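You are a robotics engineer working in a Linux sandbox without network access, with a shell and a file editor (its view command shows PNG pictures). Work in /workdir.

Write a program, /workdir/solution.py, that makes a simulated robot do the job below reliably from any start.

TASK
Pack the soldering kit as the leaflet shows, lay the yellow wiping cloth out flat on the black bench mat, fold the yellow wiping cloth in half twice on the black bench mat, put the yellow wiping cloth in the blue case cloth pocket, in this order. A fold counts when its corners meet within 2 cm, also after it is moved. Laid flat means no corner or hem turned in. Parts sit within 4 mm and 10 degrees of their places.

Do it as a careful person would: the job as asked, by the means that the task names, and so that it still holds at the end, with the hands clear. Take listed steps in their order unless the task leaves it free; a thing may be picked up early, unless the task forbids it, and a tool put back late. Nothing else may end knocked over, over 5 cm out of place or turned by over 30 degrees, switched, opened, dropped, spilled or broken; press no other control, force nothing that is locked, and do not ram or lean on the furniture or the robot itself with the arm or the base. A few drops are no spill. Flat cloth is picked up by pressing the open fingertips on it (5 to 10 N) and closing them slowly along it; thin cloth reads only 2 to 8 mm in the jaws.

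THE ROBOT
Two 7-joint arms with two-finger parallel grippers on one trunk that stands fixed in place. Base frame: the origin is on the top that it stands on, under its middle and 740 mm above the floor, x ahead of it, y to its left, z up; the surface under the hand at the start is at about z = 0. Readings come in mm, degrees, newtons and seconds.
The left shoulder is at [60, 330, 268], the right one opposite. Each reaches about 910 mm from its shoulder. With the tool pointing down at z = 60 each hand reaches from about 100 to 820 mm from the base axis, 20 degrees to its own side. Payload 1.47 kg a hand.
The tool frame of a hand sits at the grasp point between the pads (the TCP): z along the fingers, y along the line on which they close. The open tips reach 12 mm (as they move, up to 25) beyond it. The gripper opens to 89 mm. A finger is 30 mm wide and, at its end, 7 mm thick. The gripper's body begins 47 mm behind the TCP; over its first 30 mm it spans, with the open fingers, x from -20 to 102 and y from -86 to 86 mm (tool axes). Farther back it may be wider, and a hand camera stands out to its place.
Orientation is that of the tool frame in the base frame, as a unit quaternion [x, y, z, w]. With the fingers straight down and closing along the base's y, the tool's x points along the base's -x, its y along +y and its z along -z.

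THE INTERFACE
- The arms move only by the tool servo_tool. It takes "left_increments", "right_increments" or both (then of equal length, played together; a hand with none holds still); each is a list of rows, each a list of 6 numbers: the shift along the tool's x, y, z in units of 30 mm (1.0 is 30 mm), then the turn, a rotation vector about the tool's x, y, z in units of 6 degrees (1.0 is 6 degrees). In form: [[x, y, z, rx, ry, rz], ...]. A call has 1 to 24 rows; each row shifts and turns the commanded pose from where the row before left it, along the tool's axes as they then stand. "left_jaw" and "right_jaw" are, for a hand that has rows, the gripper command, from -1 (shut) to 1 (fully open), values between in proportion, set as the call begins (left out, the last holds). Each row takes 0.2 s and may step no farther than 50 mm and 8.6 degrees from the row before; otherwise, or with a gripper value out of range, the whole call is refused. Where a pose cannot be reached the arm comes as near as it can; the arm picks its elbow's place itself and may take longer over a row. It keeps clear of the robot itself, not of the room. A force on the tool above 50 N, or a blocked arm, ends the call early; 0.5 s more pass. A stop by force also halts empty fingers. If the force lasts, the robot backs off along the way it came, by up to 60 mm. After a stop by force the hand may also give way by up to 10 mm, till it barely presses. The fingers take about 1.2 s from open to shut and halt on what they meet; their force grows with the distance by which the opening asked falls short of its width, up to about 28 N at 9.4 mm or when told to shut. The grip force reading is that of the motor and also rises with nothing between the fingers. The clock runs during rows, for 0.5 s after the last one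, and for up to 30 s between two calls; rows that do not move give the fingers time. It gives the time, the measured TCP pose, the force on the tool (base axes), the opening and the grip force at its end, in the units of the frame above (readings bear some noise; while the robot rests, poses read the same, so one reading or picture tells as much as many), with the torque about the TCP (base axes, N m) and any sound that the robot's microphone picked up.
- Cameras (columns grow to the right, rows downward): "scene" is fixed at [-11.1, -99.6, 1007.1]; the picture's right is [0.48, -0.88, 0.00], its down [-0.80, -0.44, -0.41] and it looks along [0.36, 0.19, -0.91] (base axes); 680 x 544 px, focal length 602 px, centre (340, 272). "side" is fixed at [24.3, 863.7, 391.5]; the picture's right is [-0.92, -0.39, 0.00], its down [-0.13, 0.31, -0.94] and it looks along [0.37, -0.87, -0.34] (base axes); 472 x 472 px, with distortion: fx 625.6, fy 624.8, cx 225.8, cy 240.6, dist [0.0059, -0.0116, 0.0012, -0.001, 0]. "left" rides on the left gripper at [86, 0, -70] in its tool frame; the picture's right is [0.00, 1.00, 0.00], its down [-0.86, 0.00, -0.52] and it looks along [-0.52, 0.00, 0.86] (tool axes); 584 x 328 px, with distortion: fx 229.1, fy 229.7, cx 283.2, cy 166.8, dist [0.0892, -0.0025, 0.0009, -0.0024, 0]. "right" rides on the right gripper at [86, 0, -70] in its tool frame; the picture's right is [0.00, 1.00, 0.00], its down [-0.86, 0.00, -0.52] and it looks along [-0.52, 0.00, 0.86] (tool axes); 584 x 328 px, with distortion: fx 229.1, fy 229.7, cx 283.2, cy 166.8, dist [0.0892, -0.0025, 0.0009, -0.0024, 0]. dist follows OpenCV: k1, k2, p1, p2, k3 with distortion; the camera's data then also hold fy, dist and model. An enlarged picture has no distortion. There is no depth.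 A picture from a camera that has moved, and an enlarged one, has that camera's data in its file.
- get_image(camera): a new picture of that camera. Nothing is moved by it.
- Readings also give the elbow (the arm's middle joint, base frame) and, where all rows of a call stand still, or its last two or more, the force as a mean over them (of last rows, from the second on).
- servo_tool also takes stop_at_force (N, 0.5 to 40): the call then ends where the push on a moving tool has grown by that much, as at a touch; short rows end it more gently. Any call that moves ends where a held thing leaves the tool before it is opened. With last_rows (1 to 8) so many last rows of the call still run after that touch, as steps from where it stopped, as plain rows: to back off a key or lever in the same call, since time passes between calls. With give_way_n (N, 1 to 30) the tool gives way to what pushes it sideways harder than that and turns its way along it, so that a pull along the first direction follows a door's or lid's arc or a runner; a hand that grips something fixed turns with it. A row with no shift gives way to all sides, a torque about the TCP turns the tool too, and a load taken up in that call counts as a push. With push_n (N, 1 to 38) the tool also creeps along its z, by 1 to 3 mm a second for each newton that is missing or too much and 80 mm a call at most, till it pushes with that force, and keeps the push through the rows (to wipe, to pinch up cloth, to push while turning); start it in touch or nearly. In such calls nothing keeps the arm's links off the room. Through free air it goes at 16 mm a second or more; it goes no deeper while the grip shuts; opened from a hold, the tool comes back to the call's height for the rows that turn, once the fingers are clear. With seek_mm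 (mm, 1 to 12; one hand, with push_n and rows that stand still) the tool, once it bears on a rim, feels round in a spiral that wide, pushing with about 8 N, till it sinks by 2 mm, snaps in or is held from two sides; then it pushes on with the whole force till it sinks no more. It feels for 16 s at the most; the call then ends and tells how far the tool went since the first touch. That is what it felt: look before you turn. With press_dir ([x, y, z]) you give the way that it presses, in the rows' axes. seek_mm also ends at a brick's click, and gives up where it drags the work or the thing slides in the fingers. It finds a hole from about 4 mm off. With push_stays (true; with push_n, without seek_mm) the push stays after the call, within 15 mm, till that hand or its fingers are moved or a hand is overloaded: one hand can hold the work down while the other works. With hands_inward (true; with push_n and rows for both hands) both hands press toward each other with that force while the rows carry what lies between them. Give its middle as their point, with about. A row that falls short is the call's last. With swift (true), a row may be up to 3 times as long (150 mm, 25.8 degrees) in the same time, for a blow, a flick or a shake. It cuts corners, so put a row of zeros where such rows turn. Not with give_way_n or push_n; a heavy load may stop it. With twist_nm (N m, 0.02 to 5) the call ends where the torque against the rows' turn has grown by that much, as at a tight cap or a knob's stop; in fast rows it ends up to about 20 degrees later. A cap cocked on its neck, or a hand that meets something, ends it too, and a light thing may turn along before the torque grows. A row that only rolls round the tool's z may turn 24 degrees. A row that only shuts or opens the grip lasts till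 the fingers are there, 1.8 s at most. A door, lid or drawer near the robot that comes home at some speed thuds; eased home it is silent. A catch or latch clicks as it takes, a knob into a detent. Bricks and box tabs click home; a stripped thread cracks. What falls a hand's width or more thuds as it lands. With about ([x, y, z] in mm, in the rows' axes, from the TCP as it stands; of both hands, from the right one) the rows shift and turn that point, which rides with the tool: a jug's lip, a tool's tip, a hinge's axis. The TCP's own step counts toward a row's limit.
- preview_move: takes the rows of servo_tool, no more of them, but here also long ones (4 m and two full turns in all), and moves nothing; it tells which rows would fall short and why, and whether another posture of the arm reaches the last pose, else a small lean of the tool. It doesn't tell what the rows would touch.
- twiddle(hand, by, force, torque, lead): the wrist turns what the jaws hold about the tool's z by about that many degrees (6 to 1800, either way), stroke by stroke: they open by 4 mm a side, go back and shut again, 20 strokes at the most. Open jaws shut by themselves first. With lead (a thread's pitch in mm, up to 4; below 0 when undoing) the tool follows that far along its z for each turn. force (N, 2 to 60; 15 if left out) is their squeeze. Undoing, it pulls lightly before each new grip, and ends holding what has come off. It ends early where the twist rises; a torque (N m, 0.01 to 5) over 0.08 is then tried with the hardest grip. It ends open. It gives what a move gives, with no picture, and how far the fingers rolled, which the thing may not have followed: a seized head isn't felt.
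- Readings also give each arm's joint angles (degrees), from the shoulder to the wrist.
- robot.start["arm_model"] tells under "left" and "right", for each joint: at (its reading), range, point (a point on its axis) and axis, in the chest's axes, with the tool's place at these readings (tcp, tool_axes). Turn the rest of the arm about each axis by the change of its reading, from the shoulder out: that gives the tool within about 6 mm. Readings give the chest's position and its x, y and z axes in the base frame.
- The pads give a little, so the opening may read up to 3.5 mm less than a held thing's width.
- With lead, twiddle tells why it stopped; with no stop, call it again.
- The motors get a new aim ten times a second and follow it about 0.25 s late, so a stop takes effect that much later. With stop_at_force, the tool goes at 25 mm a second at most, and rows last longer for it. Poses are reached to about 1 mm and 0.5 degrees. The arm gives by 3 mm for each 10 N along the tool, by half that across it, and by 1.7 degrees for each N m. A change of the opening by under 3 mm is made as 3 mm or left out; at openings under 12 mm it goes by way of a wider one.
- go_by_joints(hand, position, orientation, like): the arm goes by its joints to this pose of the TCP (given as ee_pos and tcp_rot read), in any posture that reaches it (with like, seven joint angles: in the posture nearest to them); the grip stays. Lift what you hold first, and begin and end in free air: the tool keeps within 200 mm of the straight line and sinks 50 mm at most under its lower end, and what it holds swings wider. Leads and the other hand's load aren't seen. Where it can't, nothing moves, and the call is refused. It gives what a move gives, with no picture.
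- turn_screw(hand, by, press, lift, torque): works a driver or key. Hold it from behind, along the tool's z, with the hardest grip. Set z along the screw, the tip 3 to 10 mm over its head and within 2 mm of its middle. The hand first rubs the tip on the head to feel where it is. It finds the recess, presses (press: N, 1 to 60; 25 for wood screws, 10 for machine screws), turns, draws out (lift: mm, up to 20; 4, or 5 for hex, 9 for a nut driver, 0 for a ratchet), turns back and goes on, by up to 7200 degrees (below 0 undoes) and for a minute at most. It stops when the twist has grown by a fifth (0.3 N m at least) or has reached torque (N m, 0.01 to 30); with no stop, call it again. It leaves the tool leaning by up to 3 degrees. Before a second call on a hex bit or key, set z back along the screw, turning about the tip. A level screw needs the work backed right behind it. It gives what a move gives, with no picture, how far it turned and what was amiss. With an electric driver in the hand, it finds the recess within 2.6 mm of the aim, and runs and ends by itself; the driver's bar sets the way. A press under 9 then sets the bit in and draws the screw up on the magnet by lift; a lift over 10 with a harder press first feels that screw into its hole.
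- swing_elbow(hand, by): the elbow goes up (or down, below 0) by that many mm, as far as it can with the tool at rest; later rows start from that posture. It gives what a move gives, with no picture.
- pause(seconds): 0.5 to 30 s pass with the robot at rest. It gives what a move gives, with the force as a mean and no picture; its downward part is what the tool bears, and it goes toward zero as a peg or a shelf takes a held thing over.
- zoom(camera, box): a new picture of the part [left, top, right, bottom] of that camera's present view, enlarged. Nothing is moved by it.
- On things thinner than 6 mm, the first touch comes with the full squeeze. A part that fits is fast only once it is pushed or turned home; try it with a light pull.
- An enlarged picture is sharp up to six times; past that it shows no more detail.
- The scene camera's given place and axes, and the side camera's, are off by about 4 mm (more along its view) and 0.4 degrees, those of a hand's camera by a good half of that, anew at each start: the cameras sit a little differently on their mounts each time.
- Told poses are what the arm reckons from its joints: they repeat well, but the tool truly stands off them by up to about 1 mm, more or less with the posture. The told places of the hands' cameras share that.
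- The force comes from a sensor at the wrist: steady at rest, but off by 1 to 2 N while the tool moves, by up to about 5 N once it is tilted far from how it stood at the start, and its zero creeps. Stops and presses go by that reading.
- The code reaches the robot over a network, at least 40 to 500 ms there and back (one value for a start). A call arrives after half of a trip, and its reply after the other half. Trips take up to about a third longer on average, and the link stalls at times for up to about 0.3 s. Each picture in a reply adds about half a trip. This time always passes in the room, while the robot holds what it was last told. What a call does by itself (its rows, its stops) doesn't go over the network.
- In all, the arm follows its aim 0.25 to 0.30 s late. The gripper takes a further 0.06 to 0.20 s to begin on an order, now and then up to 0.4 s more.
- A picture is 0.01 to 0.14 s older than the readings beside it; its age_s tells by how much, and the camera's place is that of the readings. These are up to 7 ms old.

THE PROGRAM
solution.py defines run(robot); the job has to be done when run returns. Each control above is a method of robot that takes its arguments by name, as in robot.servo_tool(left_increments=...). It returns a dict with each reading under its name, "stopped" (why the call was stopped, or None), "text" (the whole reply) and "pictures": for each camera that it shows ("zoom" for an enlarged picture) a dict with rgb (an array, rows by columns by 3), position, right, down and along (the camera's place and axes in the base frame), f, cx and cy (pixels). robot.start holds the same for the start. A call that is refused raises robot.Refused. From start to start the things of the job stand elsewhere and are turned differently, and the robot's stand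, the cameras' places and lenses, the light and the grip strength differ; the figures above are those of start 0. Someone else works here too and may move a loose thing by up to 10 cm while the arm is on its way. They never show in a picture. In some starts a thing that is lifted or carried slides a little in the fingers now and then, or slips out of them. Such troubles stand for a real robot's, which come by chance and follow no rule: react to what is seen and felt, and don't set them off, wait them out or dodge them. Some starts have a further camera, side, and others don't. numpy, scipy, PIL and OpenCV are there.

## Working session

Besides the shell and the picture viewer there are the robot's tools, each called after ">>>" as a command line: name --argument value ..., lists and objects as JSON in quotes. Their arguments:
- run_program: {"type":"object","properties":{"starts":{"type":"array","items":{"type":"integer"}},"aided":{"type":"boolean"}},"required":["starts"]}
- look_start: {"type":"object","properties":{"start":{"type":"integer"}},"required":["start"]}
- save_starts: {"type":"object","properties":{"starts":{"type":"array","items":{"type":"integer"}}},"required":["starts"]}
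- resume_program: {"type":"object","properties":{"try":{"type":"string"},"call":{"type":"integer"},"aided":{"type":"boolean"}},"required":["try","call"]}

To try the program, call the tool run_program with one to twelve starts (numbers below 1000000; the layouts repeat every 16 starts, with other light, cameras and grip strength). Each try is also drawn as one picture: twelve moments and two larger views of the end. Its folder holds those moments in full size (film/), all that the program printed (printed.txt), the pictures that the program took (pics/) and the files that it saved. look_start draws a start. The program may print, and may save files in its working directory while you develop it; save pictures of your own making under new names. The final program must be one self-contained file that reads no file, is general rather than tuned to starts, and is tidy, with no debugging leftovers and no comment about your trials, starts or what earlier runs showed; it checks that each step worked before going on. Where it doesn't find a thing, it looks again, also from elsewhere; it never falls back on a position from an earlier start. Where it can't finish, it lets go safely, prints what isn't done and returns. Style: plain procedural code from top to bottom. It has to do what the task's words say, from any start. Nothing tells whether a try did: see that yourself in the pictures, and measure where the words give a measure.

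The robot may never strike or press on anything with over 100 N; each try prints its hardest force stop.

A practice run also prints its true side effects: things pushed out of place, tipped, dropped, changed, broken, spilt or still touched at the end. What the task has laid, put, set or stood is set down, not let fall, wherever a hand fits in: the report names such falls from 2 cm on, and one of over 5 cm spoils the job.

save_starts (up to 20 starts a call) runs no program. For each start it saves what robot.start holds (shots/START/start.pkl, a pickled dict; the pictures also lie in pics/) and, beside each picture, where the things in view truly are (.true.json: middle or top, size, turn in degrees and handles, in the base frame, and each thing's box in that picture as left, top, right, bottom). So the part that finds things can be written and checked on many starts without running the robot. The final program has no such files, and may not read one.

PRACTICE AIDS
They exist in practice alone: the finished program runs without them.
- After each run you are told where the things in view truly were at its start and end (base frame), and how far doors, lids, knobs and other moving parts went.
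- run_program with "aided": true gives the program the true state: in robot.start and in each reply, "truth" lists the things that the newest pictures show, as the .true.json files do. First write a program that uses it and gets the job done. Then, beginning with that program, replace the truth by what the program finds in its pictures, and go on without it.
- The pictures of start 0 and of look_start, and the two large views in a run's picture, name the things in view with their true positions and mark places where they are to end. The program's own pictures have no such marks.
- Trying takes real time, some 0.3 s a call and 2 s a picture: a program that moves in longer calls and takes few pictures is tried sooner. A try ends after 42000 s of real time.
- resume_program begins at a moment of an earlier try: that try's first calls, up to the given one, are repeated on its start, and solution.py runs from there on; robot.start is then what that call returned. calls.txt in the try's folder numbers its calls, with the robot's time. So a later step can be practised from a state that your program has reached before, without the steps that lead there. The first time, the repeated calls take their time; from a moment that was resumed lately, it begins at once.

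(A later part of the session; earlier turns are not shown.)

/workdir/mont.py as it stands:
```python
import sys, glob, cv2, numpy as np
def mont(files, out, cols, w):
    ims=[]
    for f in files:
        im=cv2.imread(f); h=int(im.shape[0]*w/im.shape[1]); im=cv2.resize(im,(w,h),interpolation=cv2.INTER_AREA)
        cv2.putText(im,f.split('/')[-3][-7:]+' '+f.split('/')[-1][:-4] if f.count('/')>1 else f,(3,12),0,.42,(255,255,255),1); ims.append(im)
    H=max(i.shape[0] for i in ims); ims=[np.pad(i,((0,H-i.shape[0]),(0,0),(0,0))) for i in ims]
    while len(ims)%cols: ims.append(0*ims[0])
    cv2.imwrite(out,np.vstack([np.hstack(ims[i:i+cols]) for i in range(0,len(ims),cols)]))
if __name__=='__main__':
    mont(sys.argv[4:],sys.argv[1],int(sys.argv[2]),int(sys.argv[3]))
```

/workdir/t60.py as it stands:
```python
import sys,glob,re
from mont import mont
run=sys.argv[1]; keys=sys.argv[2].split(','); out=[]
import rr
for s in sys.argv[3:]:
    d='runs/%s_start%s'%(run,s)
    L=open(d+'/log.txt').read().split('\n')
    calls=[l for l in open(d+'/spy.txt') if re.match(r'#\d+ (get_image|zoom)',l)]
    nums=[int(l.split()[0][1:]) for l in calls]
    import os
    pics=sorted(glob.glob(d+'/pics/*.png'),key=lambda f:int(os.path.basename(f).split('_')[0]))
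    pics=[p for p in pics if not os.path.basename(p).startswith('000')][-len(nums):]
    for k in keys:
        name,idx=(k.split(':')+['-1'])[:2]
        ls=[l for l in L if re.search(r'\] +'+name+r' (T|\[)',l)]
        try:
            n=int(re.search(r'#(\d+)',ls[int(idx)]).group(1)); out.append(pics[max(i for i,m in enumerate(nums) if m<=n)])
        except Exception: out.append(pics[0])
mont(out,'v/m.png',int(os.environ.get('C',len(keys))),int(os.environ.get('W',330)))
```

View /workdir/v/m.png

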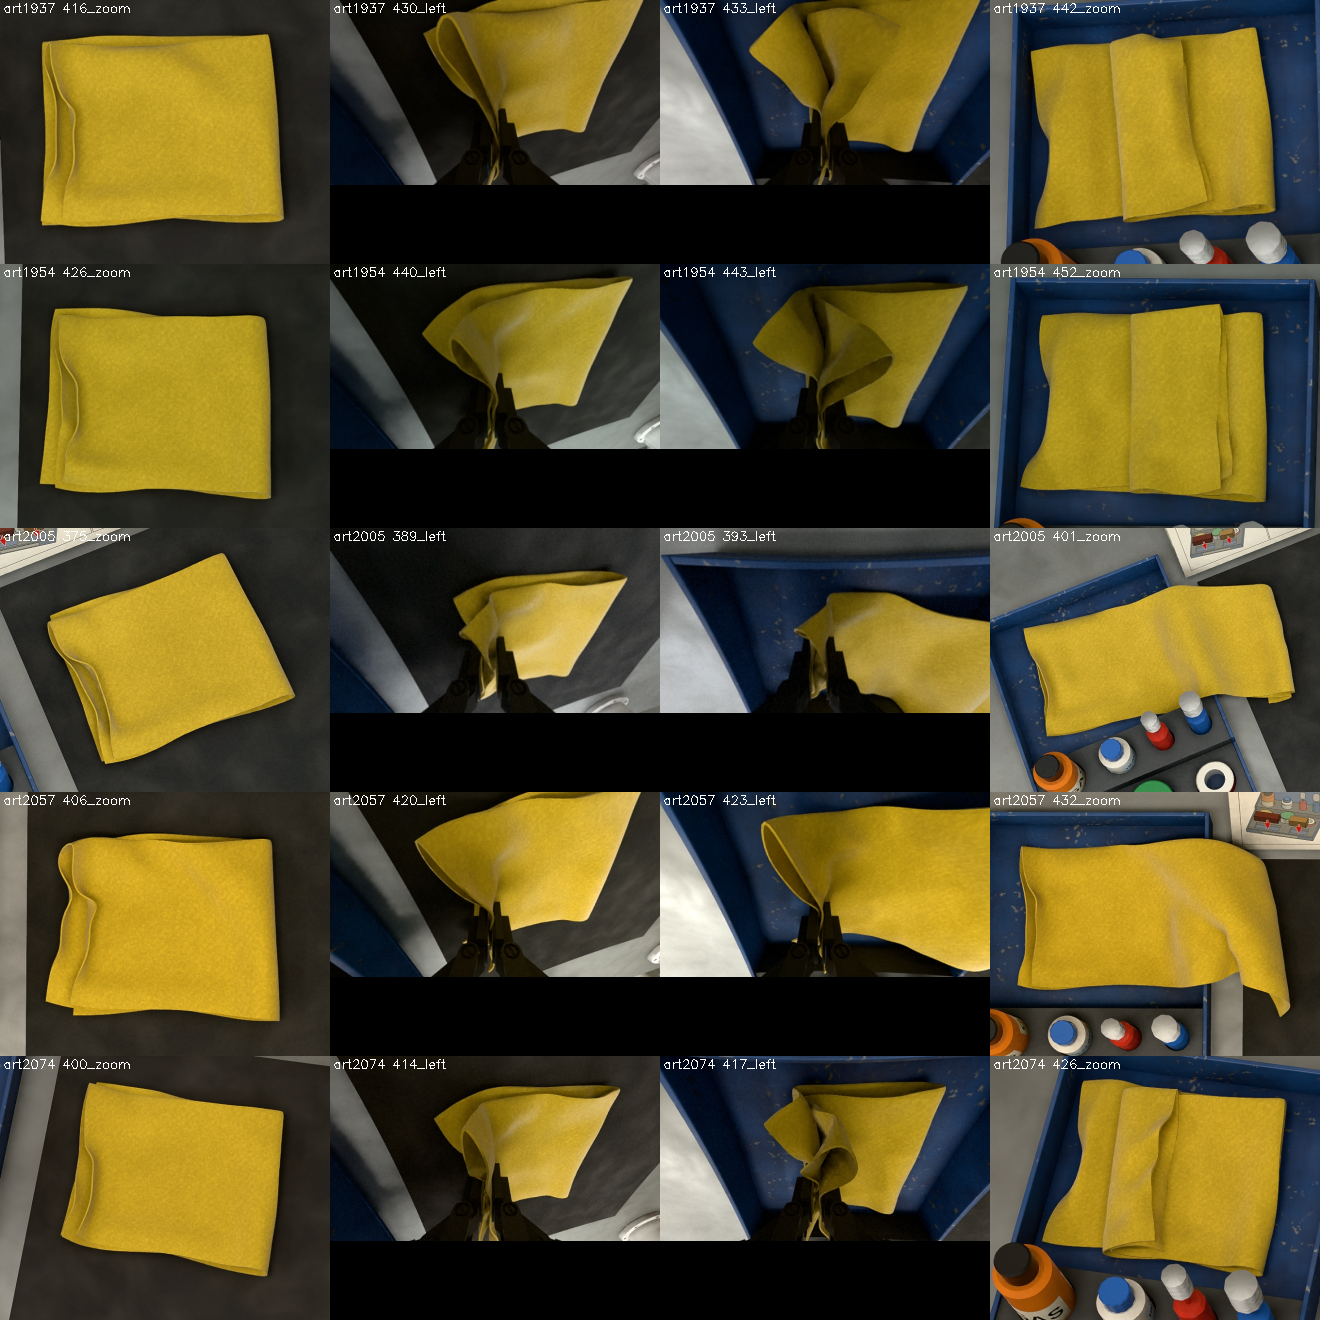

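```bash
cd /workdir && python3 - <<'E'
import re
def show(s,a,b,h):
    print(s)
    for l in open('runs/048_start%d/spy.txt'%s):
        n=int(l.split()[0][1:])
        if a<=n<=b and 'servo' in l:
            g=lambda w:(re.search(h+'_'+w+r': ([^|]*)',l) or [0,''])[1].strip()
            print('  ',n,l.split('{')[1].split('}')[0].replace('_increments','').replace("'",'')[:52],g('ee_pos'),'F',g('force'),'o',g('opening'),g('grasp_force'),(re.search(r'(stopped[^|]*)',l) or [0,''])[1][:0])
show(1988,355,358,'right');show(2074,351,354,'right');show(2057,345,351,'right');show(2022,350,358,'left');show(2091,337,343,'left');show(1920,318,324,'left')
E
grep -h "stopped" runs/048_start1988/spy.txt | grep 'limit' | cut -c80-500;  tail -22 runs/048_start2039/log.txt | cut -c13-170
```

```text
1988
   355 right: 4, push_n: 8 [372.4, -159.1, 24.9] F [-5.3, -2.5, 12.0] o 54.0 2.7 
   356 right: 3, push_n: 8, right_jaw: -1.0 [375.4, -159.5, 29.2] F [0.7, 0.0, 4.5] o 9.7 2.6 
   357 right: 1, right_jaw: -0.6921348314606741 [374.2, -162.4, 28.9] F [-1.8, -3.8, 10.0] o 14.4 2.9 
   358 right: 1, right_jaw: -1.0 [374.5, -161.4, 28.6] F [-0.6, -0.3, 6.7] o 4.1 28.3 
2074
   351 right: 4, push_n: 8 [358.8, -164.2, 25.7] F [-4.8, -2.8, 12.9] o 48.4 2.7 
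   352 right: 3, push_n: 8, right_jaw: -1.0 [360.3, -151.4, 28.5] F [0.7, 0.2, 2.0] o 9.5 19.8 
   353 right: 2 [359.3, -153.0, 41.9] F [0.0, -0.3, -0.2] o 9.2 19.6 
2057
   345 right: 4, push_n: 8 [376.2, -161.7, 26.0] F [-5.7, -2.4, 12.2] o 49.6 2.8 
   346 right: 1, push_n: 8, right_jaw: -0.07595505617977538 [376.2, -163.8, 26.9] F [-5.0, -14.4, 14.3] o 44.8 11.2 
   347 right: 1, push_n: 8, right_jaw: -0.2395505617977527 [376.1, -165.4, 27.3] F [-2.6, -33.9, 16.0] o 40.8 19.7 
   348 right: 1, push_n: 8, right_jaw: -0.40314606741573034 [378.3, -163.2, 29.1] F [-1.1, -0.9, 8.6] o 26.8 0.0 
   349 right: 1, push_n: 8, right_jaw: -0.5667415730337078 [376.2, -153.6, 28.7] F [-1.7, -12.3, 13.0] o 20.4 5.7 
   350 right: 1, push_n: 8, right_jaw: -0.7303370786516854 [374.2, -140.7, 28.7] F [-1.5, 0.1, 2.0] o 15.2 0.1 
   351 right: 2, push_n: 8, right_jaw: -1.0 [374.5, -142.6, 28.2] F [-7.1, 0.9, 9.9] o 4.4 8.7 
2022
   350 left: 5 [388.7, 168.3, 59.5] F [-0.2, 0.1, -0.2] o 51.4 0.0 
   351 left: 2 [388.7, 169.2, 33.0] F [-0.1, 0.1, -0.2] o 51.4 0.0 
   352 left: 6, push_n: 8 [389.4, 167.1, 25.2] F [-2.1, -1.0, 7.7] o 52.5 2.1 
   353 left: 1, push_n: 8, left_jaw: -0.014831460674157415 [389.3, 168.7, 25.9] F [-2.5, 6.2, 11.2] o 47.2 10.3 
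   354 left: 1, push_n: 8, left_jaw: -0.19370786516853944 [389.5, 170.4, 26.3] F [0.0, 23.8, 10.4] o 44.1 21.5 
   355 left: 1, push_n: 8, left_jaw: -0.37258426966292135 [389.5, 170.4, 26.6] F [5.0, 44.5, 6.9] o 44.8 23.7 
   356 left: 1, push_n: 8, left_jaw: -0.5514606741573034 [389.4, 171.7, 27.8] F [-0.4, 1.2, 2.0] o 41.3 0.1 
   358 left: 8 [390.9, 174.6, 258.9] F [-0.2, -0.1, -0.4] o 45.5 0.1 
2091
   338 left: 1, left_jaw: 0.16404494382022472 [330.9, 589.6, 371.8] F [-0.3, -0.1, 0.0] o 52.0 0.0 
   339 left: 24 [349.0, 56.6, 206.9] F [-0.2, -0.3, 0.3] o 52.0 0.0 
   340 left: 4 [351.7, -12.4, 184.8] F [-0.4, -0.2, 0.3] o 52.0 0.0 
   341 left: 5 [353.7, -11.4, 62.5] F [-2.6, 1.1, 8.7] o 52.4 1.3 
   342 left: 2 [353.3, -11.3, 59.0] F [-0.9, -0.5, -1.0] o 53.3 0.1 
   343 left: 1, left_jaw: 0.2359550561797752 [354.3, -12.8, 60.6] F [-0.3, -0.9, 1.8] o 54.4 0.0 
1920
   318 left: 5 [319.3, 144.3, 181.7] F [0.0, 0.3, -0.2] o 40.3 0.0 
   319 left: 5 [318.9, 143.0, 55.1] F [0.2, 0.5, 0.3] o 40.3 0.0 
   320 left: 2 [319.0, 145.0, 30.8] F [0.2, 0.1, 0.2] o 40.3 0.1 
   321 left: 3, push_n: 10 [319.7, 144.8, 27.2] F [-3.9, 3.3, 14.4] o 42.0 3.6 
   322 left: 3, push_n: 10, left_jaw: -1.0 [319.7, 144.4, 28.5] F [-0.7, 0.0, 2.5] o 2.4 27.6 
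   323 left: 2, right: 2 [320.2, 144.3, 42.1] F [0.0, -0.2, 0.0] o 2.4 27.7 
   324 left: 14, right: 14 [288.6, 135.8, 160.4] F [-0.2, 0.2, 0.1] o 2.4 27.7 
jaw': -1.0} time: 553.8 | left_ee_pos: [328.5, 589.4, 371.1] | left_tcp_rot: [-0.26, 0.966, 0.0, 0.002] | left_force: [-0.1, -0.1, -0.1] | left_ft_torque: [0.03, -0.03, -0.01] | left_opening: 44.0 | left_grasp_force: 0.1 | left_joint angles: [16.2, -31.0, -43.6, 112.4, -20.7, 90.9, -173.4] | left_elbow: [-44.2, 397.8, 539.0] | right_ee_pos: [375.4, -159.5, 29.2] | right_tcp_rot: [0.006, 1.0, 0.016, 0.003] | right_forc
#204] olive box right 0.0 [381.9 118.8  40.6 -90.   -0.    0. ] [381.9 118.8  40.6 -90.   -0.    0. ] [55, 55, 55]
#210]   before grip False 1.0 [-0.1 -0.6  0. ]
#212]   gripped 0.77 [0.5 0.5 0. ] 31.6
#216] NO WAY red brush 0
#216] NO WAY red brush 0
#216] NO WAY blue brush 0
#218] olive box right 0.0 [381.9 118.8  40.6 -90.   -0.    0. ] [381.9 118.8  40.6 -90.   -0.    0. ] [55, 55, 55]
#224]   before grip False 1.0 [-0.4 -0.4  0. ]
#226]   gripped 0.79 [0.3 1.4 0. ] 31.6
#230] NO WAY red brush 0
#230] NO WAY red brush 0
#230] NO WAY blue brush 0
#232] olive box right 0.0 [381.9 118.8  40.6 -90.   -0.    0. ] [381.9 118.8  40.6 -90.   -0.    0. ] [55, 55, 55]
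#238]   before grip False 1.0 [-0.4 -0.3  0. ]
#240]   gripped 0.78 [0.5 0.4 0. ] 31.6
#244] NO WAY red brush 0
#244] NO WAY red brush 0
#244] NO WAY blue brush 0
#246] olive box right 0.0 [381.9 118.8  40.6 -90.   -0.    0. ] [381.9 118.8  40.6 -90.   -0.    0. ] [55, 55, 55]
#252]   before grip False 1.0 [-0.1 -0.4  0. ]
#254]   gripped 0.79 [0.5 0.7 0. ] 31.6
#258] NOT DONE the red brush is not packed
```

```bash
cd /workdir && python3 t60.py 048 FOLDED:0,up:0,held:0,FOLDED:1 1971 2091 2111 1920; for s in 1971 2091 2111 1920; do echo $s; grep -A12 -m1 FOLDED runs/048_start$s/log.txt | grep ' up T\|held\|pinched\|length' | cut -c18-130; done
```

```text
1971
   length 335.34 0.0 38.0
   pinched 0 [(31.5, 19.3)]
   up T [[-18, 141, 7], [8, -186, 17], [14, -181, 3], [-10, 150, 3]] 0.47
   length 335.34 6.79 35.21
   pinched 0 [(9.5, 8.0)]
   up T [[-21, 127, 5], [23, -166, 7], [14, -181, 3], [-10, 150, 3]] 0.48
   held [ 32.1 103.6] T [[-22, 130, 5], [13, 90, 9], [-62, -27, 14], [-10, 150, 3]] 0.31
2091
   length 336.54 0.0 52.0
   pinched 0 [(8.8, 22.9)]
   up T [[-17, 161, 9], [5, -151, 47], [7, -159, 30], [-12, 158, 3]] 0.47
   held [ 45.6 107.3] T [[-17, 161, 10], [21, 77, 50], [-31, -20, 3], [-12, 158, 3]] 0.3
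2111
   length 336.95 0.0 52.0
   pinched 0 [(7.5, 26.0)]
   up T [[-17, 162, 8], [7, -166, 34], [16, -165, 25], [-12, 159, 3]] 0.46
   held [ 49.5 107.6] T [[-17, 162, 8], [-9, 85, 30], [12, 94, 26], [-12, 159, 3]] 0.25
   pinched 0 [(5.6, 21.1)]
1920
   length 341.07 0.06 37.94
   pinched 0 [(3.1, 24.8)]
   up T [[5, 166, 21], [-15, -159, 39], [10, -173, 33], [-14, 147, 5]] 0.46
   held [ 65.9 121.9] T [[6, 165, 21], [7, 151, 39], [51, 103, 40], [-14, 147, 5]] 0.26
   pinched 0 [(5.3, 28.0)]
```

View /workdir/v/m.png

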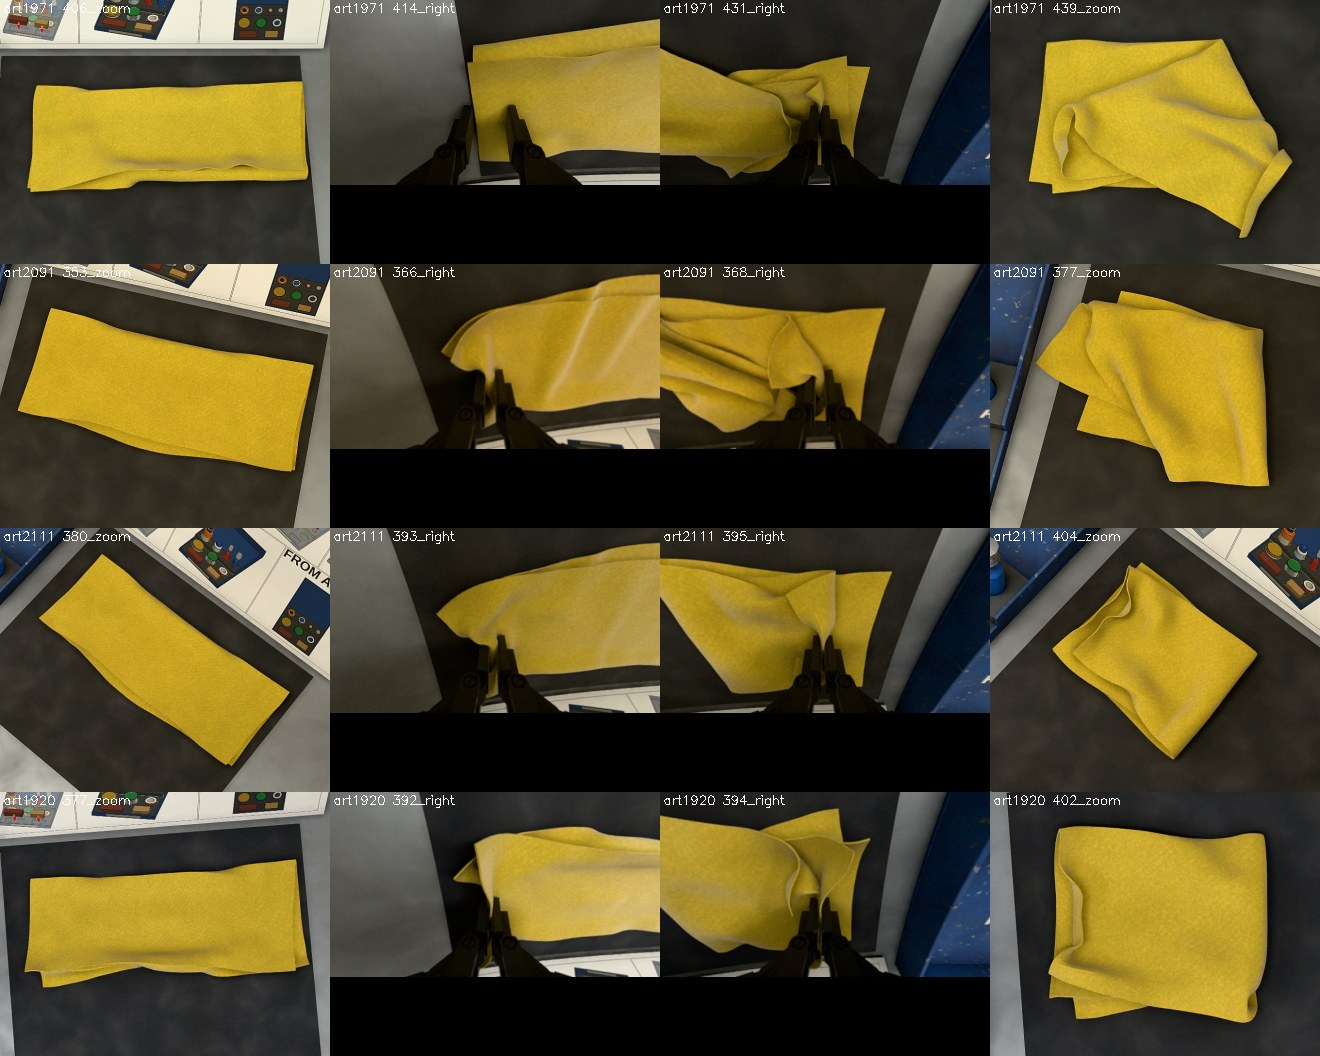

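```bash
cd /workdir && ls src && wc src/* && cat src/g_cloth.py
```

```text
a_head.py
b_vision.py
c_find.py
d_motion.py
e_look.py
f_pack.py
g_cloth.py
y_run.py
z_dev.py
  146   655  5140 src/a_head.py
  230  1349 10746 src/b_vision.py
  173  1060  8470 src/c_find.py
  285  1555 11932 src/d_motion.py
  168  1046  8326 src/e_look.py
  381  2330 18203 src/f_pack.py
  412  2638 19626 src/g_cloth.py
   29   100  1123 src/y_run.py
   44   229  2131 src/z_dev.py
 1868 10962 85697 total


# ---------------------------------------------------------------- seeing the cloth

# Places on the cloth are (x, y) in the mat's frame.
CLOTH_DEPTH, CLOTH_WIDTH = 275, 335
LAYER = 1.1
NEAR_LEFT, NEAR_RIGHT, FAR_RIGHT, FAR_LEFT = range(4)
CORNER_SIGNS = np.array([[-1, 1], [-1, -1], [1, -1], [1, 1]])
POCKET_X = (HIGH_FOAM_X[1], CASE_HALF[0] - CASE_WALL)


def off_mat(job, places, height):
    """Places in the mat's frame, as points of the base frame."""
    places = np.asarray(places, float)
    return apply(job['mat'], np.concatenate([places, np.full(places.shape[:-1] + (1,), height)], -1))


def cloth_rim(job, view):
    """The rim of the largest patch that has the hue of the yellow on the mat and in the case, or None."""
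    near, right = -MAT_HALF[0] - 60, -2 * MAT_HALF[1]
    x, y = np.mgrid[near:-near, right:MAT_HALF[1] + 2 * CASE_HALF[1] + 60]
    pixels = project(view, off_mat(job, np.dstack([x, y]), 4))
    yellow = (sample(mask(view, 'yellow'), pixels) > .5) & in_view(view, pixels)
    hue, likely = sample(cv2.cvtColor(view['rgb'], cv2.COLOR_RGB2HSV)[..., 0], pixels), yellow & (y > -MAT_HALF[1])
    if likely.sum() < 3000:
        return None
    plan = (yellow & (np.abs(hue - np.median(hue[likely])) < 5.5)).astype(np.uint8)
    for operation in (cv2.MORPH_CLOSE, cv2.MORPH_OPEN):
        plan = cv2.morphologyEx(plan, operation, np.ones((5, 5)))
    rim = max(cv2.findContours(plan, cv2.RETR_EXTERNAL, cv2.CHAIN_APPROX_NONE)[0], key=cv2.contourArea, default=None)
    return None if rim is None or cv2.contourArea(rim) < 10000 else rim[:, 0, ::-1] + [near, right * 1.0]


def look_at_cloth(job):
    """The cloth's rim as seen from above, with the hands out of the way."""
    park(job)
    rim = cloth_rim(job, take(job, 'scene'))
    if rim is not None:
        rim = cloth_rim(job, take(job, 'scene', off_mat(job, np.r_[rim - 25, rim + 25], 5)))
    for view in lookouts(job) if rim is None else ():
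        rim = cloth_rim(job, view)
        if rim is not None:
            break
    if rim is None:
        raise Unfinished('the cloth was not found')
    log('cloth', corners_of(rim).astype(int).tolist(), '%.3f' % share_of(rim), truth_cloth(job))
    return rim


def corners_of(rim):
    return rim[(rim @ CORNER_SIGNS.T).argmax(0)]


def side_length(rim, first, second):
    corners = corners_of(rim)
    return np.linalg.norm(corners[first] - corners[second])


def share_of(rim):
    """The area within the rim, as a share of the whole cloth's."""
    return cv2.contourArea(rim.astype(np.float32)) / (CLOTH_DEPTH * CLOTH_WIDTH)


def hem_at(rim, first, second, inset):
    """The place on the side between two corners that lies inset from the first, and the way into the cloth there."""
    start, end = (rim @ CORNER_SIGNS.T).argmax(0)[[first, second]]
    ring, end = np.roll(rim, -start, 0), (end - start) % len(rim)
    side = ring[:end + 1] if end < len(rim) / 2 else np.r_[ring[:1], ring[:end - 1:-1]]
    near = side[np.argsort(np.abs(np.linalg.norm(side - side[0], axis=1) - inset))[:28]]
    place = near.mean(0)
    inward = np.linalg.svd(near - place)[2][1]
    return place, inward * np.sign(inward @ (rim.mean(0) - place))


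def middle_of(rim, first, second, along):
    """The place along a folded side that begins at the first corner, and the way into the cloth square to that side."""
    corners = corners_of(rim)
    place = hem_at(rim, first, second, along)[0]
    inward = unit(corners[second] - corners[first]) @ [[0, 1], [-1, 0]]
    return place, inward * np.sign(inward @ (rim.mean(0) - place))


def are_corners_out(rim):
    """Whether the rim has four square corners; one that is turned in shows as blunt."""
    tips = (rim @ CORNER_SIGNS.T).argmax(0)
    before, after = (unit(rim[(tips + steps) % len(rim)] - rim[tips]) for steps in (-25, 25))
    log('  corners', np.degrees(np.arccos((before * after).sum(1))))
    return ((before * after).sum(1) > math.cos(math.radians(118))).all()


def is_on_mat(rim):
    return (np.abs(rim) < np.add(MAT_HALF, 3)).all()


# ---------------------------------------------------------------- handling the cloth

INWARD = {'left': 90, 'right': -90}


def tips_at(job, hand, place, height, yaw, width=0, slant=(0, 0)):
    """The stance with the fingertips' middle over a place and their lowest point at a height.

    The wrist leans by the slant along x and y, and also away from its own shoulder if it is close to that.
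    """
    place = off_mat(job, place, height)
    x, y = stretch(hand, place)
    ahead = math.degrees(math.asin(np.clip((math.sqrt(max(0, 245 ** 2 - y * y)) - x) / WRIST, 0, .7)))
    lean = Rotation.from_rotvec([-slant[1], slant[0] + ahead, 0], degrees=True).as_matrix()
    rotation = job['mat'][:3, :3] @ lean @ turn('z', yaw) @ DOWN
    place[2] += FINGER_HALF * abs(rotation[2, 0]) + (width / 2 + 7) * abs(rotation[2, 1])
    return stance_of(frame(place - rotation[:, 2] * tip_reach(width), rotation), hand)


def yaw_along(way, near):
    """The yaw, near a given one, at which the fingers close along a way."""
    return (math.degrees(math.atan2(-way[0], way[1])) - near + 90) % 180 - 90 + near


def sweep(job, legs, **options):
    """Takes the hands through legs, each a number of rows and their stances. Returns whether they got through."""
    paths = {hand: [stance(job, hand)] for hand in legs[0][1]}
    for rows, goals in legs:
        spans = [np.abs(goals[hand] - path[-1]) for hand, path in paths.items()]
        rows = max(rows, *(math.ceil(max(np.linalg.norm(span[:3]) / 45, span[3:].sum() / 7.5)) for span in spans))
        for hand, path in paths.items():
            path += list(np.linspace(path[-1], goals[hand], rows + 1)[1:])
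    through = not follow(job, {hand: path[1:] for hand, path in paths.items()}, **options) and arrived(job, legs[-1][1])
    if not through:
        log('  OFF', job['reading']['stopped'], {hand: stance(job, hand) - goal for hand, goal in legs[-1][1].items()})
    return through


def come_over(job, goals, width):
    """Brings the hands from above to these stances. Returns whether they got there."""
    set_jaws(job, goals, width)
    for lift, speed in ((150, 220), (25, 220), (0, 100)):
        lifted = {hand: goal + lift * UP for hand, goal in goals.items()}
        if move(job, lifted, speed) or not arrived(job, lifted):
            log('  OFF', lift, job['reading']['stopped'], {hand: stance(job, hand) - goal for hand, goal in lifted.items()})
            return False
    return True


def release(job, goals, width):
    """Opens the fingers on the way to these stances and lifts them off the cloth."""
    sweep(job, [(3, goals), (1, goals)], **jaws(goals, width))
    lift_off(job, goals)


def let_cloth_go(job, hands):
    """Breaks off a step: lowers what the hands still hold onto the mat and opens them."""
    if any(1.2 < opening(job, hand) < 15 and stance(job, hand)[2] > 70 for hand in hands):
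        move(job, {hand: stance(job, hand) + (60 - stance(job, hand)[2]) * UP for hand in hands}, stop_at_force=6)
    set_jaws(job, hands, 55)
    lift_off(job, hands)


def better_hand(job, place):
    return min(HANDS, key=lambda hand: abs(np.linalg.norm(stretch(hand, off_mat(job, place, 0))) - 450))


def drag(job, place, way, height=8):
    """Presses on the cloth with the shut fingers of the better placed hand and draws it along."""
    hand = better_hand(job, place)
    yaw = 0 if place[0] > 0 else 180 * SIDE[hand]
    if come_over(job, {hand: tips_at(job, hand, place, height, yaw)}, 0):
        hold_still(job, [hand], 4, push_n=5)
        step = np.r_[job['mat'][:3, :2] @ way, 0, 0, 0] / 10
        stopped = follow(job, {hand: stance(job, hand) + np.outer(range(1, 11), step)}, push_n=5)
        log('  drag', hand, way, stopped)
    lift_off(job, [hand])


def empty_hands(job, hands):
    """Tightens slack pinches. Returns the hands that hold no cloth."""
    slack = [hand for hand in hands if job['reading'][hand + '_grasp_force'] < 12]
    if slack:
        set_jaws(job, slack, max(opening(job, hand) for hand in slack) + 4)
        set_jaws(job, slack, 0)
    log('  shut', len(slack), [(opening(job, hand), job['reading'][hand + '_grasp_force']) for hand in hands])
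    return [hand for hand in hands if opening(job, hand) < 1.2]


def lift_pinch(job, hands):
    """Lifts the pinches a little. Returns whether each hand holds cloth."""
    move(job, {hand: stance(job, hand) + 14 * UP for hand in hands}, 60)
    log('  pinched', 0, [(opening(job, hand), job['reading'][hand + '_grasp_force']) for hand in hands])
    return all(opening(job, hand) > 1.2 for hand in hands)


def pinch_hems(job, hems, yaws, layers, reach):
    """With one finger on the cloth, a reach from its hem, each hand gathers that hem. Returns whether all hold it.

    The hand moves so that this finger stays in place, and leans so that the other one bears on the mat.
    On more than one layer that takes a growing lean, and so the fingers close in steps.
    """
    def stances(width, span):
        slant = math.degrees(math.atan(LAYER * layers / (span + 7)))
        return {hand: tips_at(job, hand, place + (reach - max(width, 6) / 2) * inward, 5 + layers,
                              yaw_along(inward, yaws[hand]), width, -slant * inward) for hand, (place, inward) in hems.items()}
    width = reach + 5 + .7 * layers
    if not come_over(job, stances(width, width), width):
        return False
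    hold_still(job, hems, 2 + layers, push_n=8)
    steps = [(each, each - 4, 1) for each in np.linspace(width, 12, 6)[1:]] + [(0, 8, 2)] if layers > 1 else [(0, width, 3)]
    if layers == 2 and not V['step2']:
        steps = [(0, 16, 3)]
    for width, span, rows in steps:
        paths = {hand: np.linspace(stance(job, hand), goal + (stance(job, hand) - goal) * UP, rows + 1)[1:]
                 for hand, goal in stances(width, span).items()}
        if follow(job, paths, push_n=8, **jaws(hems, width)):
            log('  STOP in pinch', width, {hand: opening(job, hand) for hand in hems})
    return not empty_hands(job, hems) and lift_pinch(job, hems)


def pinch_face(job, places, yaws, width):
    """With both fingers on the cloth, each hand gathers a crease. Returns whether all hold it."""
    hands = list(places)
    for push in (7, 10, 12):
        if not come_over(job, {hand: tips_at(job, hand, places[hand], 7, yaws[hand], width) for hand in hands}, width):
            return False
        hold_still(job, hands, 3, push_n=push)
        hold_still(job, hands, 3, push_n=push, **jaws(hands, 0))
        hands = empty_hands(job, hands)
        if not hands:
            return lift_pinch(job, places)
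        move(job, {hand: stance(job, hand) + 30 * UP for hand in hands}, 100)
    return False


def pair_at(job, half, x, y, height, width=0):
    """Both hands' stances, half a span to either side of a place."""
    return {hand: tips_at(job, hand, (x, y + SIDE[hand] * half), height, INWARD[hand], width) for hand in HANDS}


# ---------------------------------------------------------------- laying out, folding and stowing the cloth

def spread_far_hem(job, rim):
    """Draws the far left corner out till the far hem has its whole length."""
    for along, inset in ((21, 4), (18, 0), (21, -3), (30, 1), (16, 9)):
        lack = CLOTH_WIDTH - side_length(rim, FAR_LEFT, FAR_RIGHT)
        if lack < 12:
            break
        place, inward = hem_at(rim, FAR_LEFT, NEAR_LEFT, along)
        drag(job, place + inset * inward, (-8, min(lack, 130) + 15))
        rim = look_at_cloth(job)
    if side_length(rim, FAR_LEFT, FAR_RIGHT) < 290:
        raise Unfinished('the cloth could not be spread')
    return rim


def hang_and_lay(job, rim, reach):
    """Lifts the cloth by its far hem till it hangs, and lays it down from its near hem on."""
    spare = np.clip((side_length(rim, FAR_LEFT, FAR_RIGHT) - 286) / 42, 0, 1)
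    insets = [18 + spare * (inset - 18) for inset in V['insets']]
    hems = {'left': hem_at(rim, FAR_LEFT, FAR_RIGHT, insets[0]), 'right': hem_at(rim, FAR_RIGHT, FAR_LEFT, insets[1])}
    left, right = (hems[hand][0] for hand in HANDS)
    at = functools.partial(pair_at, job, np.linalg.norm(left - right) / 2 - 1)
    start, y, hang = (left[1] + right[1]) / 2, (insets[1] - insets[0]) / 2 - 3, CLOTH_DEPTH - 27
    if (pinch_hems(job, hems, INWARD, 1, reach)
            and sweep(job, [(4, at(68, start, 110)), (7, at(-12, start, hang + 35)), (6, at(-42, y, hang + 35)),
                            (5, at(-144, y, hang + 25)), (2, at(-144, y, hang + 20))])
            and sweep(job, [(2, at(-134, y, hang - 3)), (12, at(60, y, 50)), (5, at(115, y, 20))])):
        release(job, at(123, y, 20, 56), 56)
    else:
        let_cloth_go(job, HANDS)


def smooth_out(job, rim):
    """Draws corners outward till no side of the cloth falls short. Returns the new rim."""
    sides = ((NEAR_RIGHT, NEAR_LEFT, CLOTH_WIDTH - 6), (FAR_LEFT, FAR_RIGHT, CLOTH_WIDTH - 6),
             (NEAR_LEFT, FAR_LEFT, CLOTH_DEPTH - 9), (NEAR_RIGHT, FAR_RIGHT, CLOTH_DEPTH - 9))
    for inset in (10, 6, 2, 8):
        lack, corner, opposite = max((full - side_length(rim, *ends), *ends) for *ends, full in sides)
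        if not 6 < lack < 70:
            break
        corners = corners_of(rim)
        way = unit(corners[corner] - corners[opposite])
        inside = -CORNER_SIGNS[corner] * (np.array([22, inset]) if abs(way[1]) > .7 else [inset + 8, 12])
        drag(job, corners[corner] + inside, (lack + 16) * way)
        rim = look_at_cloth(job)
    return rim


def is_flat(rim):
    sides = np.array([side_length(rim, corner, (corner + 1) % 4) for corner in range(4)])
    whole = share_of(rim) > .95 and (sides > np.tile([CLOTH_WIDTH - 18, CLOTH_DEPTH - 18], 2)).all()
    return are_corners_out(rim) and whole and is_on_mat(rim)


def lay_flat(job):
    """Returns the rim of the cloth that lies flat on the mat."""
    rim = look_at_cloth(job)
    for reach in (V['reach1'], 33, 37, 31):
        hang_and_lay(job, spread_far_hem(job, rim), reach)
        rim = look_at_cloth(job)
        if share_of(rim) > .85:
            rim = smooth_out(job, rim)
        if is_flat(rim):
            return rim
    raise Unfinished('the cloth does not lie flat')


def hang_and_double(job, rim, width):
    """Lifts the cloth by its midline till both halves hang, and lays it down from its hems on."""
    places = {'left': hem_at(rim, NEAR_LEFT, FAR_LEFT, CLOTH_DEPTH / 2 - V['mid'])[0] - (0, 21),
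              'right': hem_at(rim, NEAR_RIGHT, FAR_RIGHT, CLOTH_DEPTH / 2 - V['mid'])[0] + (0, 25)}
    across = places['left'] - places['right']
    at = functools.partial(pair_at, job, np.linalg.norm(across) / 2 - 1)
    hang, x, y, end = (CLOTH_DEPTH - width) / 2, -32, -10, -10 + V['dy']
    if (pinch_face(job, places, {hand: yaw_along(across, 0) + INWARD[hand] for hand in HANDS}, width)
            and sweep(job, [(8, at((places['left'][0] + places['right'][0]) / 2, 0, hang + 25)),
                            (4, at(x, y, hang + 25)), (2, at(x, y, hang + 20))])
            and sweep(job, [(2, at(x + 13, y, hang - 3)), (8, at(x + hang - 18, end, 35)), (4, at(x + hang + 22, end, 12))])):
        release(job, at(x + hang + 37, end, 11, width + 3), width + 3)
    else:
        let_cloth_go(job, HANDS)


def ends_of(rim, along=CLOTH_DEPTH / 4 - 3):
    return middle_of(rim, NEAR_RIGHT, FAR_RIGHT, along), middle_of(rim, NEAR_LEFT, FAR_LEFT, along)


def turn_over(job, rim, grip, length):
    """Takes the doubled cloth by its right end, carries that in an arc onto the left end and strokes it down.

    What the cloth lacks of its length lies gathered at that end already.
    """
    along, reach = grip
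    (start, inward), (end, back) = ends_of(rim, along)
    gathered = np.clip(length - np.linalg.norm(end - start), 0, 30)
    reach = max(reach - gathered, 28)
    log('  length', length, gathered, reach)
    end = end + (V['dx'], 0)
    yaws, way = (yaw_along(inward, 0), yaw_along(back, 0)), unit(end - start)

    def at(place, height, opened=0, share=1):
        return {'right': tips_at(job, 'right', place, height, np.interp(share, (0, 1), yaws), opened)}
    first, last = start + (reach - 3) * inward, end + (reach + gathered + V['short']) * back
    arc = [(1, at(first + (1 - math.cos(math.pi * share)) / 2 * (last - first),
                  17 + 90 * abs(math.sin(math.pi * share)) ** 1.3, 0, share)) for share in np.arange(1, 21) / 20]
    if (pinch_hems(job, {'right': (start, inward)}, {'right': 0}, 2, reach) and not log('  up', truth_cloth(job, 'right'))
            and 2.7 < opening(job, 'right') < V['jam']
            and sweep(job, arc) and not log('  held', last, truth_cloth(job, 'right'))):
        opened = at(last + 27 * way, 14, 58)
        sweep(job, [(3, opened), (1, opened)], **jaws(opened, 58))
        wall = apply(np.linalg.inv(job['mat']) @ job['case'], (0, -CASE_HALF[1], 0))[1]
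        sweep(job, [(6, at(last + min(reach + gathered + 8, wall - last[1] - 47) * way, 16, 58))])
        lift_off(job, ['right'])
    else:
        let_cloth_go(job, ['right'])


def fold(job, rim, act, grips):
    """Has the cloth folded in half, with one of these grips. Returns its new rim."""
    before = share_of(rim)
    for grip in grips:
        act(job, rim, grip)
        rim = look_at_cloth(job)
        if share_of(rim) < .8 * before:
            break
    sides = [side_length(rim, corner, (corner + 1) % 4) for corner in range(4)]
    log('FOLDED', np.array(sides))
    if share_of(rim) > .65 * before:
        raise Unfinished('the cloth is not folded')
    return rim


def pocket_frame(job):
    """The middle of the case's pocket, in the mat's frame."""
    return np.linalg.inv(job['mat']) @ job['case'] @ frame((np.mean(POCKET_X), 0, 0))


def draw_into_pocket(job, rim, reach):
    """Takes the folded cloth by its four hems and draws it over the case's wall into the pocket."""
    place, inward = middle_of(rim, NEAR_LEFT, FAR_LEFT, V['along4'])
    pocket = pocket_frame(job)

    def at(x, y, height, opened=0):
        return {'left': tips_at(job, 'left', apply(pocket, (x, y, 0))[:2], height, 180 + heading(pocket), opened)}
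    x, y, _ = apply(np.linalg.inv(pocket), np.r_[place + (reach - 3) * inward, 0])
    lane, end, aside = V['along4'] - 62, 74 - reach, 68 - V['along4']
    if (pinch_hems(job, {'left': (place, inward)}, {'left': 180}, 4, reach)
            and not log('  lifted', truth_cloth(job, 'left'))
            and sweep(job, [(3, at(x + 5, y, 60)), (6, at(lane + 4 + aside, -175, 85)), (6, at(lane + 4 + 1.5 * aside, -100, 85)),
                            (8, at(lane + .3 * aside, end - 15, 80)), (2, at(lane, end + 5, 65)), (5, at(lane, end, 24))])
            and not log('  in', truth_cloth(job, 'left'))):
        release(job, at(lane, end + 8, 24, 44), 44)
    else:
        let_cloth_go(job, ['left'])


def stow(job, rim):
    for reach in (V['reach4'], 48, 40):
        draw_into_pocket(job, rim, reach)
        rim = look_at_cloth(job)
        local = apply(np.linalg.inv(pocket_frame(job)), np.c_[rim, np.zeros(len(rim))])
        if (np.abs(local[:, :2]) < [np.ptp(POCKET_X) / 2 + 8, CASE_HALF[1] + 12]).all():
            log('STOWED')
            return
        if not is_on_mat(rim):
            break
    raise Unfinished('the cloth is not in the pocket')


def fold_and_stow(job):
    survey_mat(job)
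    rim = fold(job, lay_flat(job), hang_and_double, (41, 45, 38))
    (start, _), (end, _) = ends_of(rim)
    act = functools.partial(turn_over, length=np.linalg.norm(end - start))
    stow(job, fold(job, rim, act, ((66, V['reach2']), (48, 42), (84, 46), (60, 38))))
```

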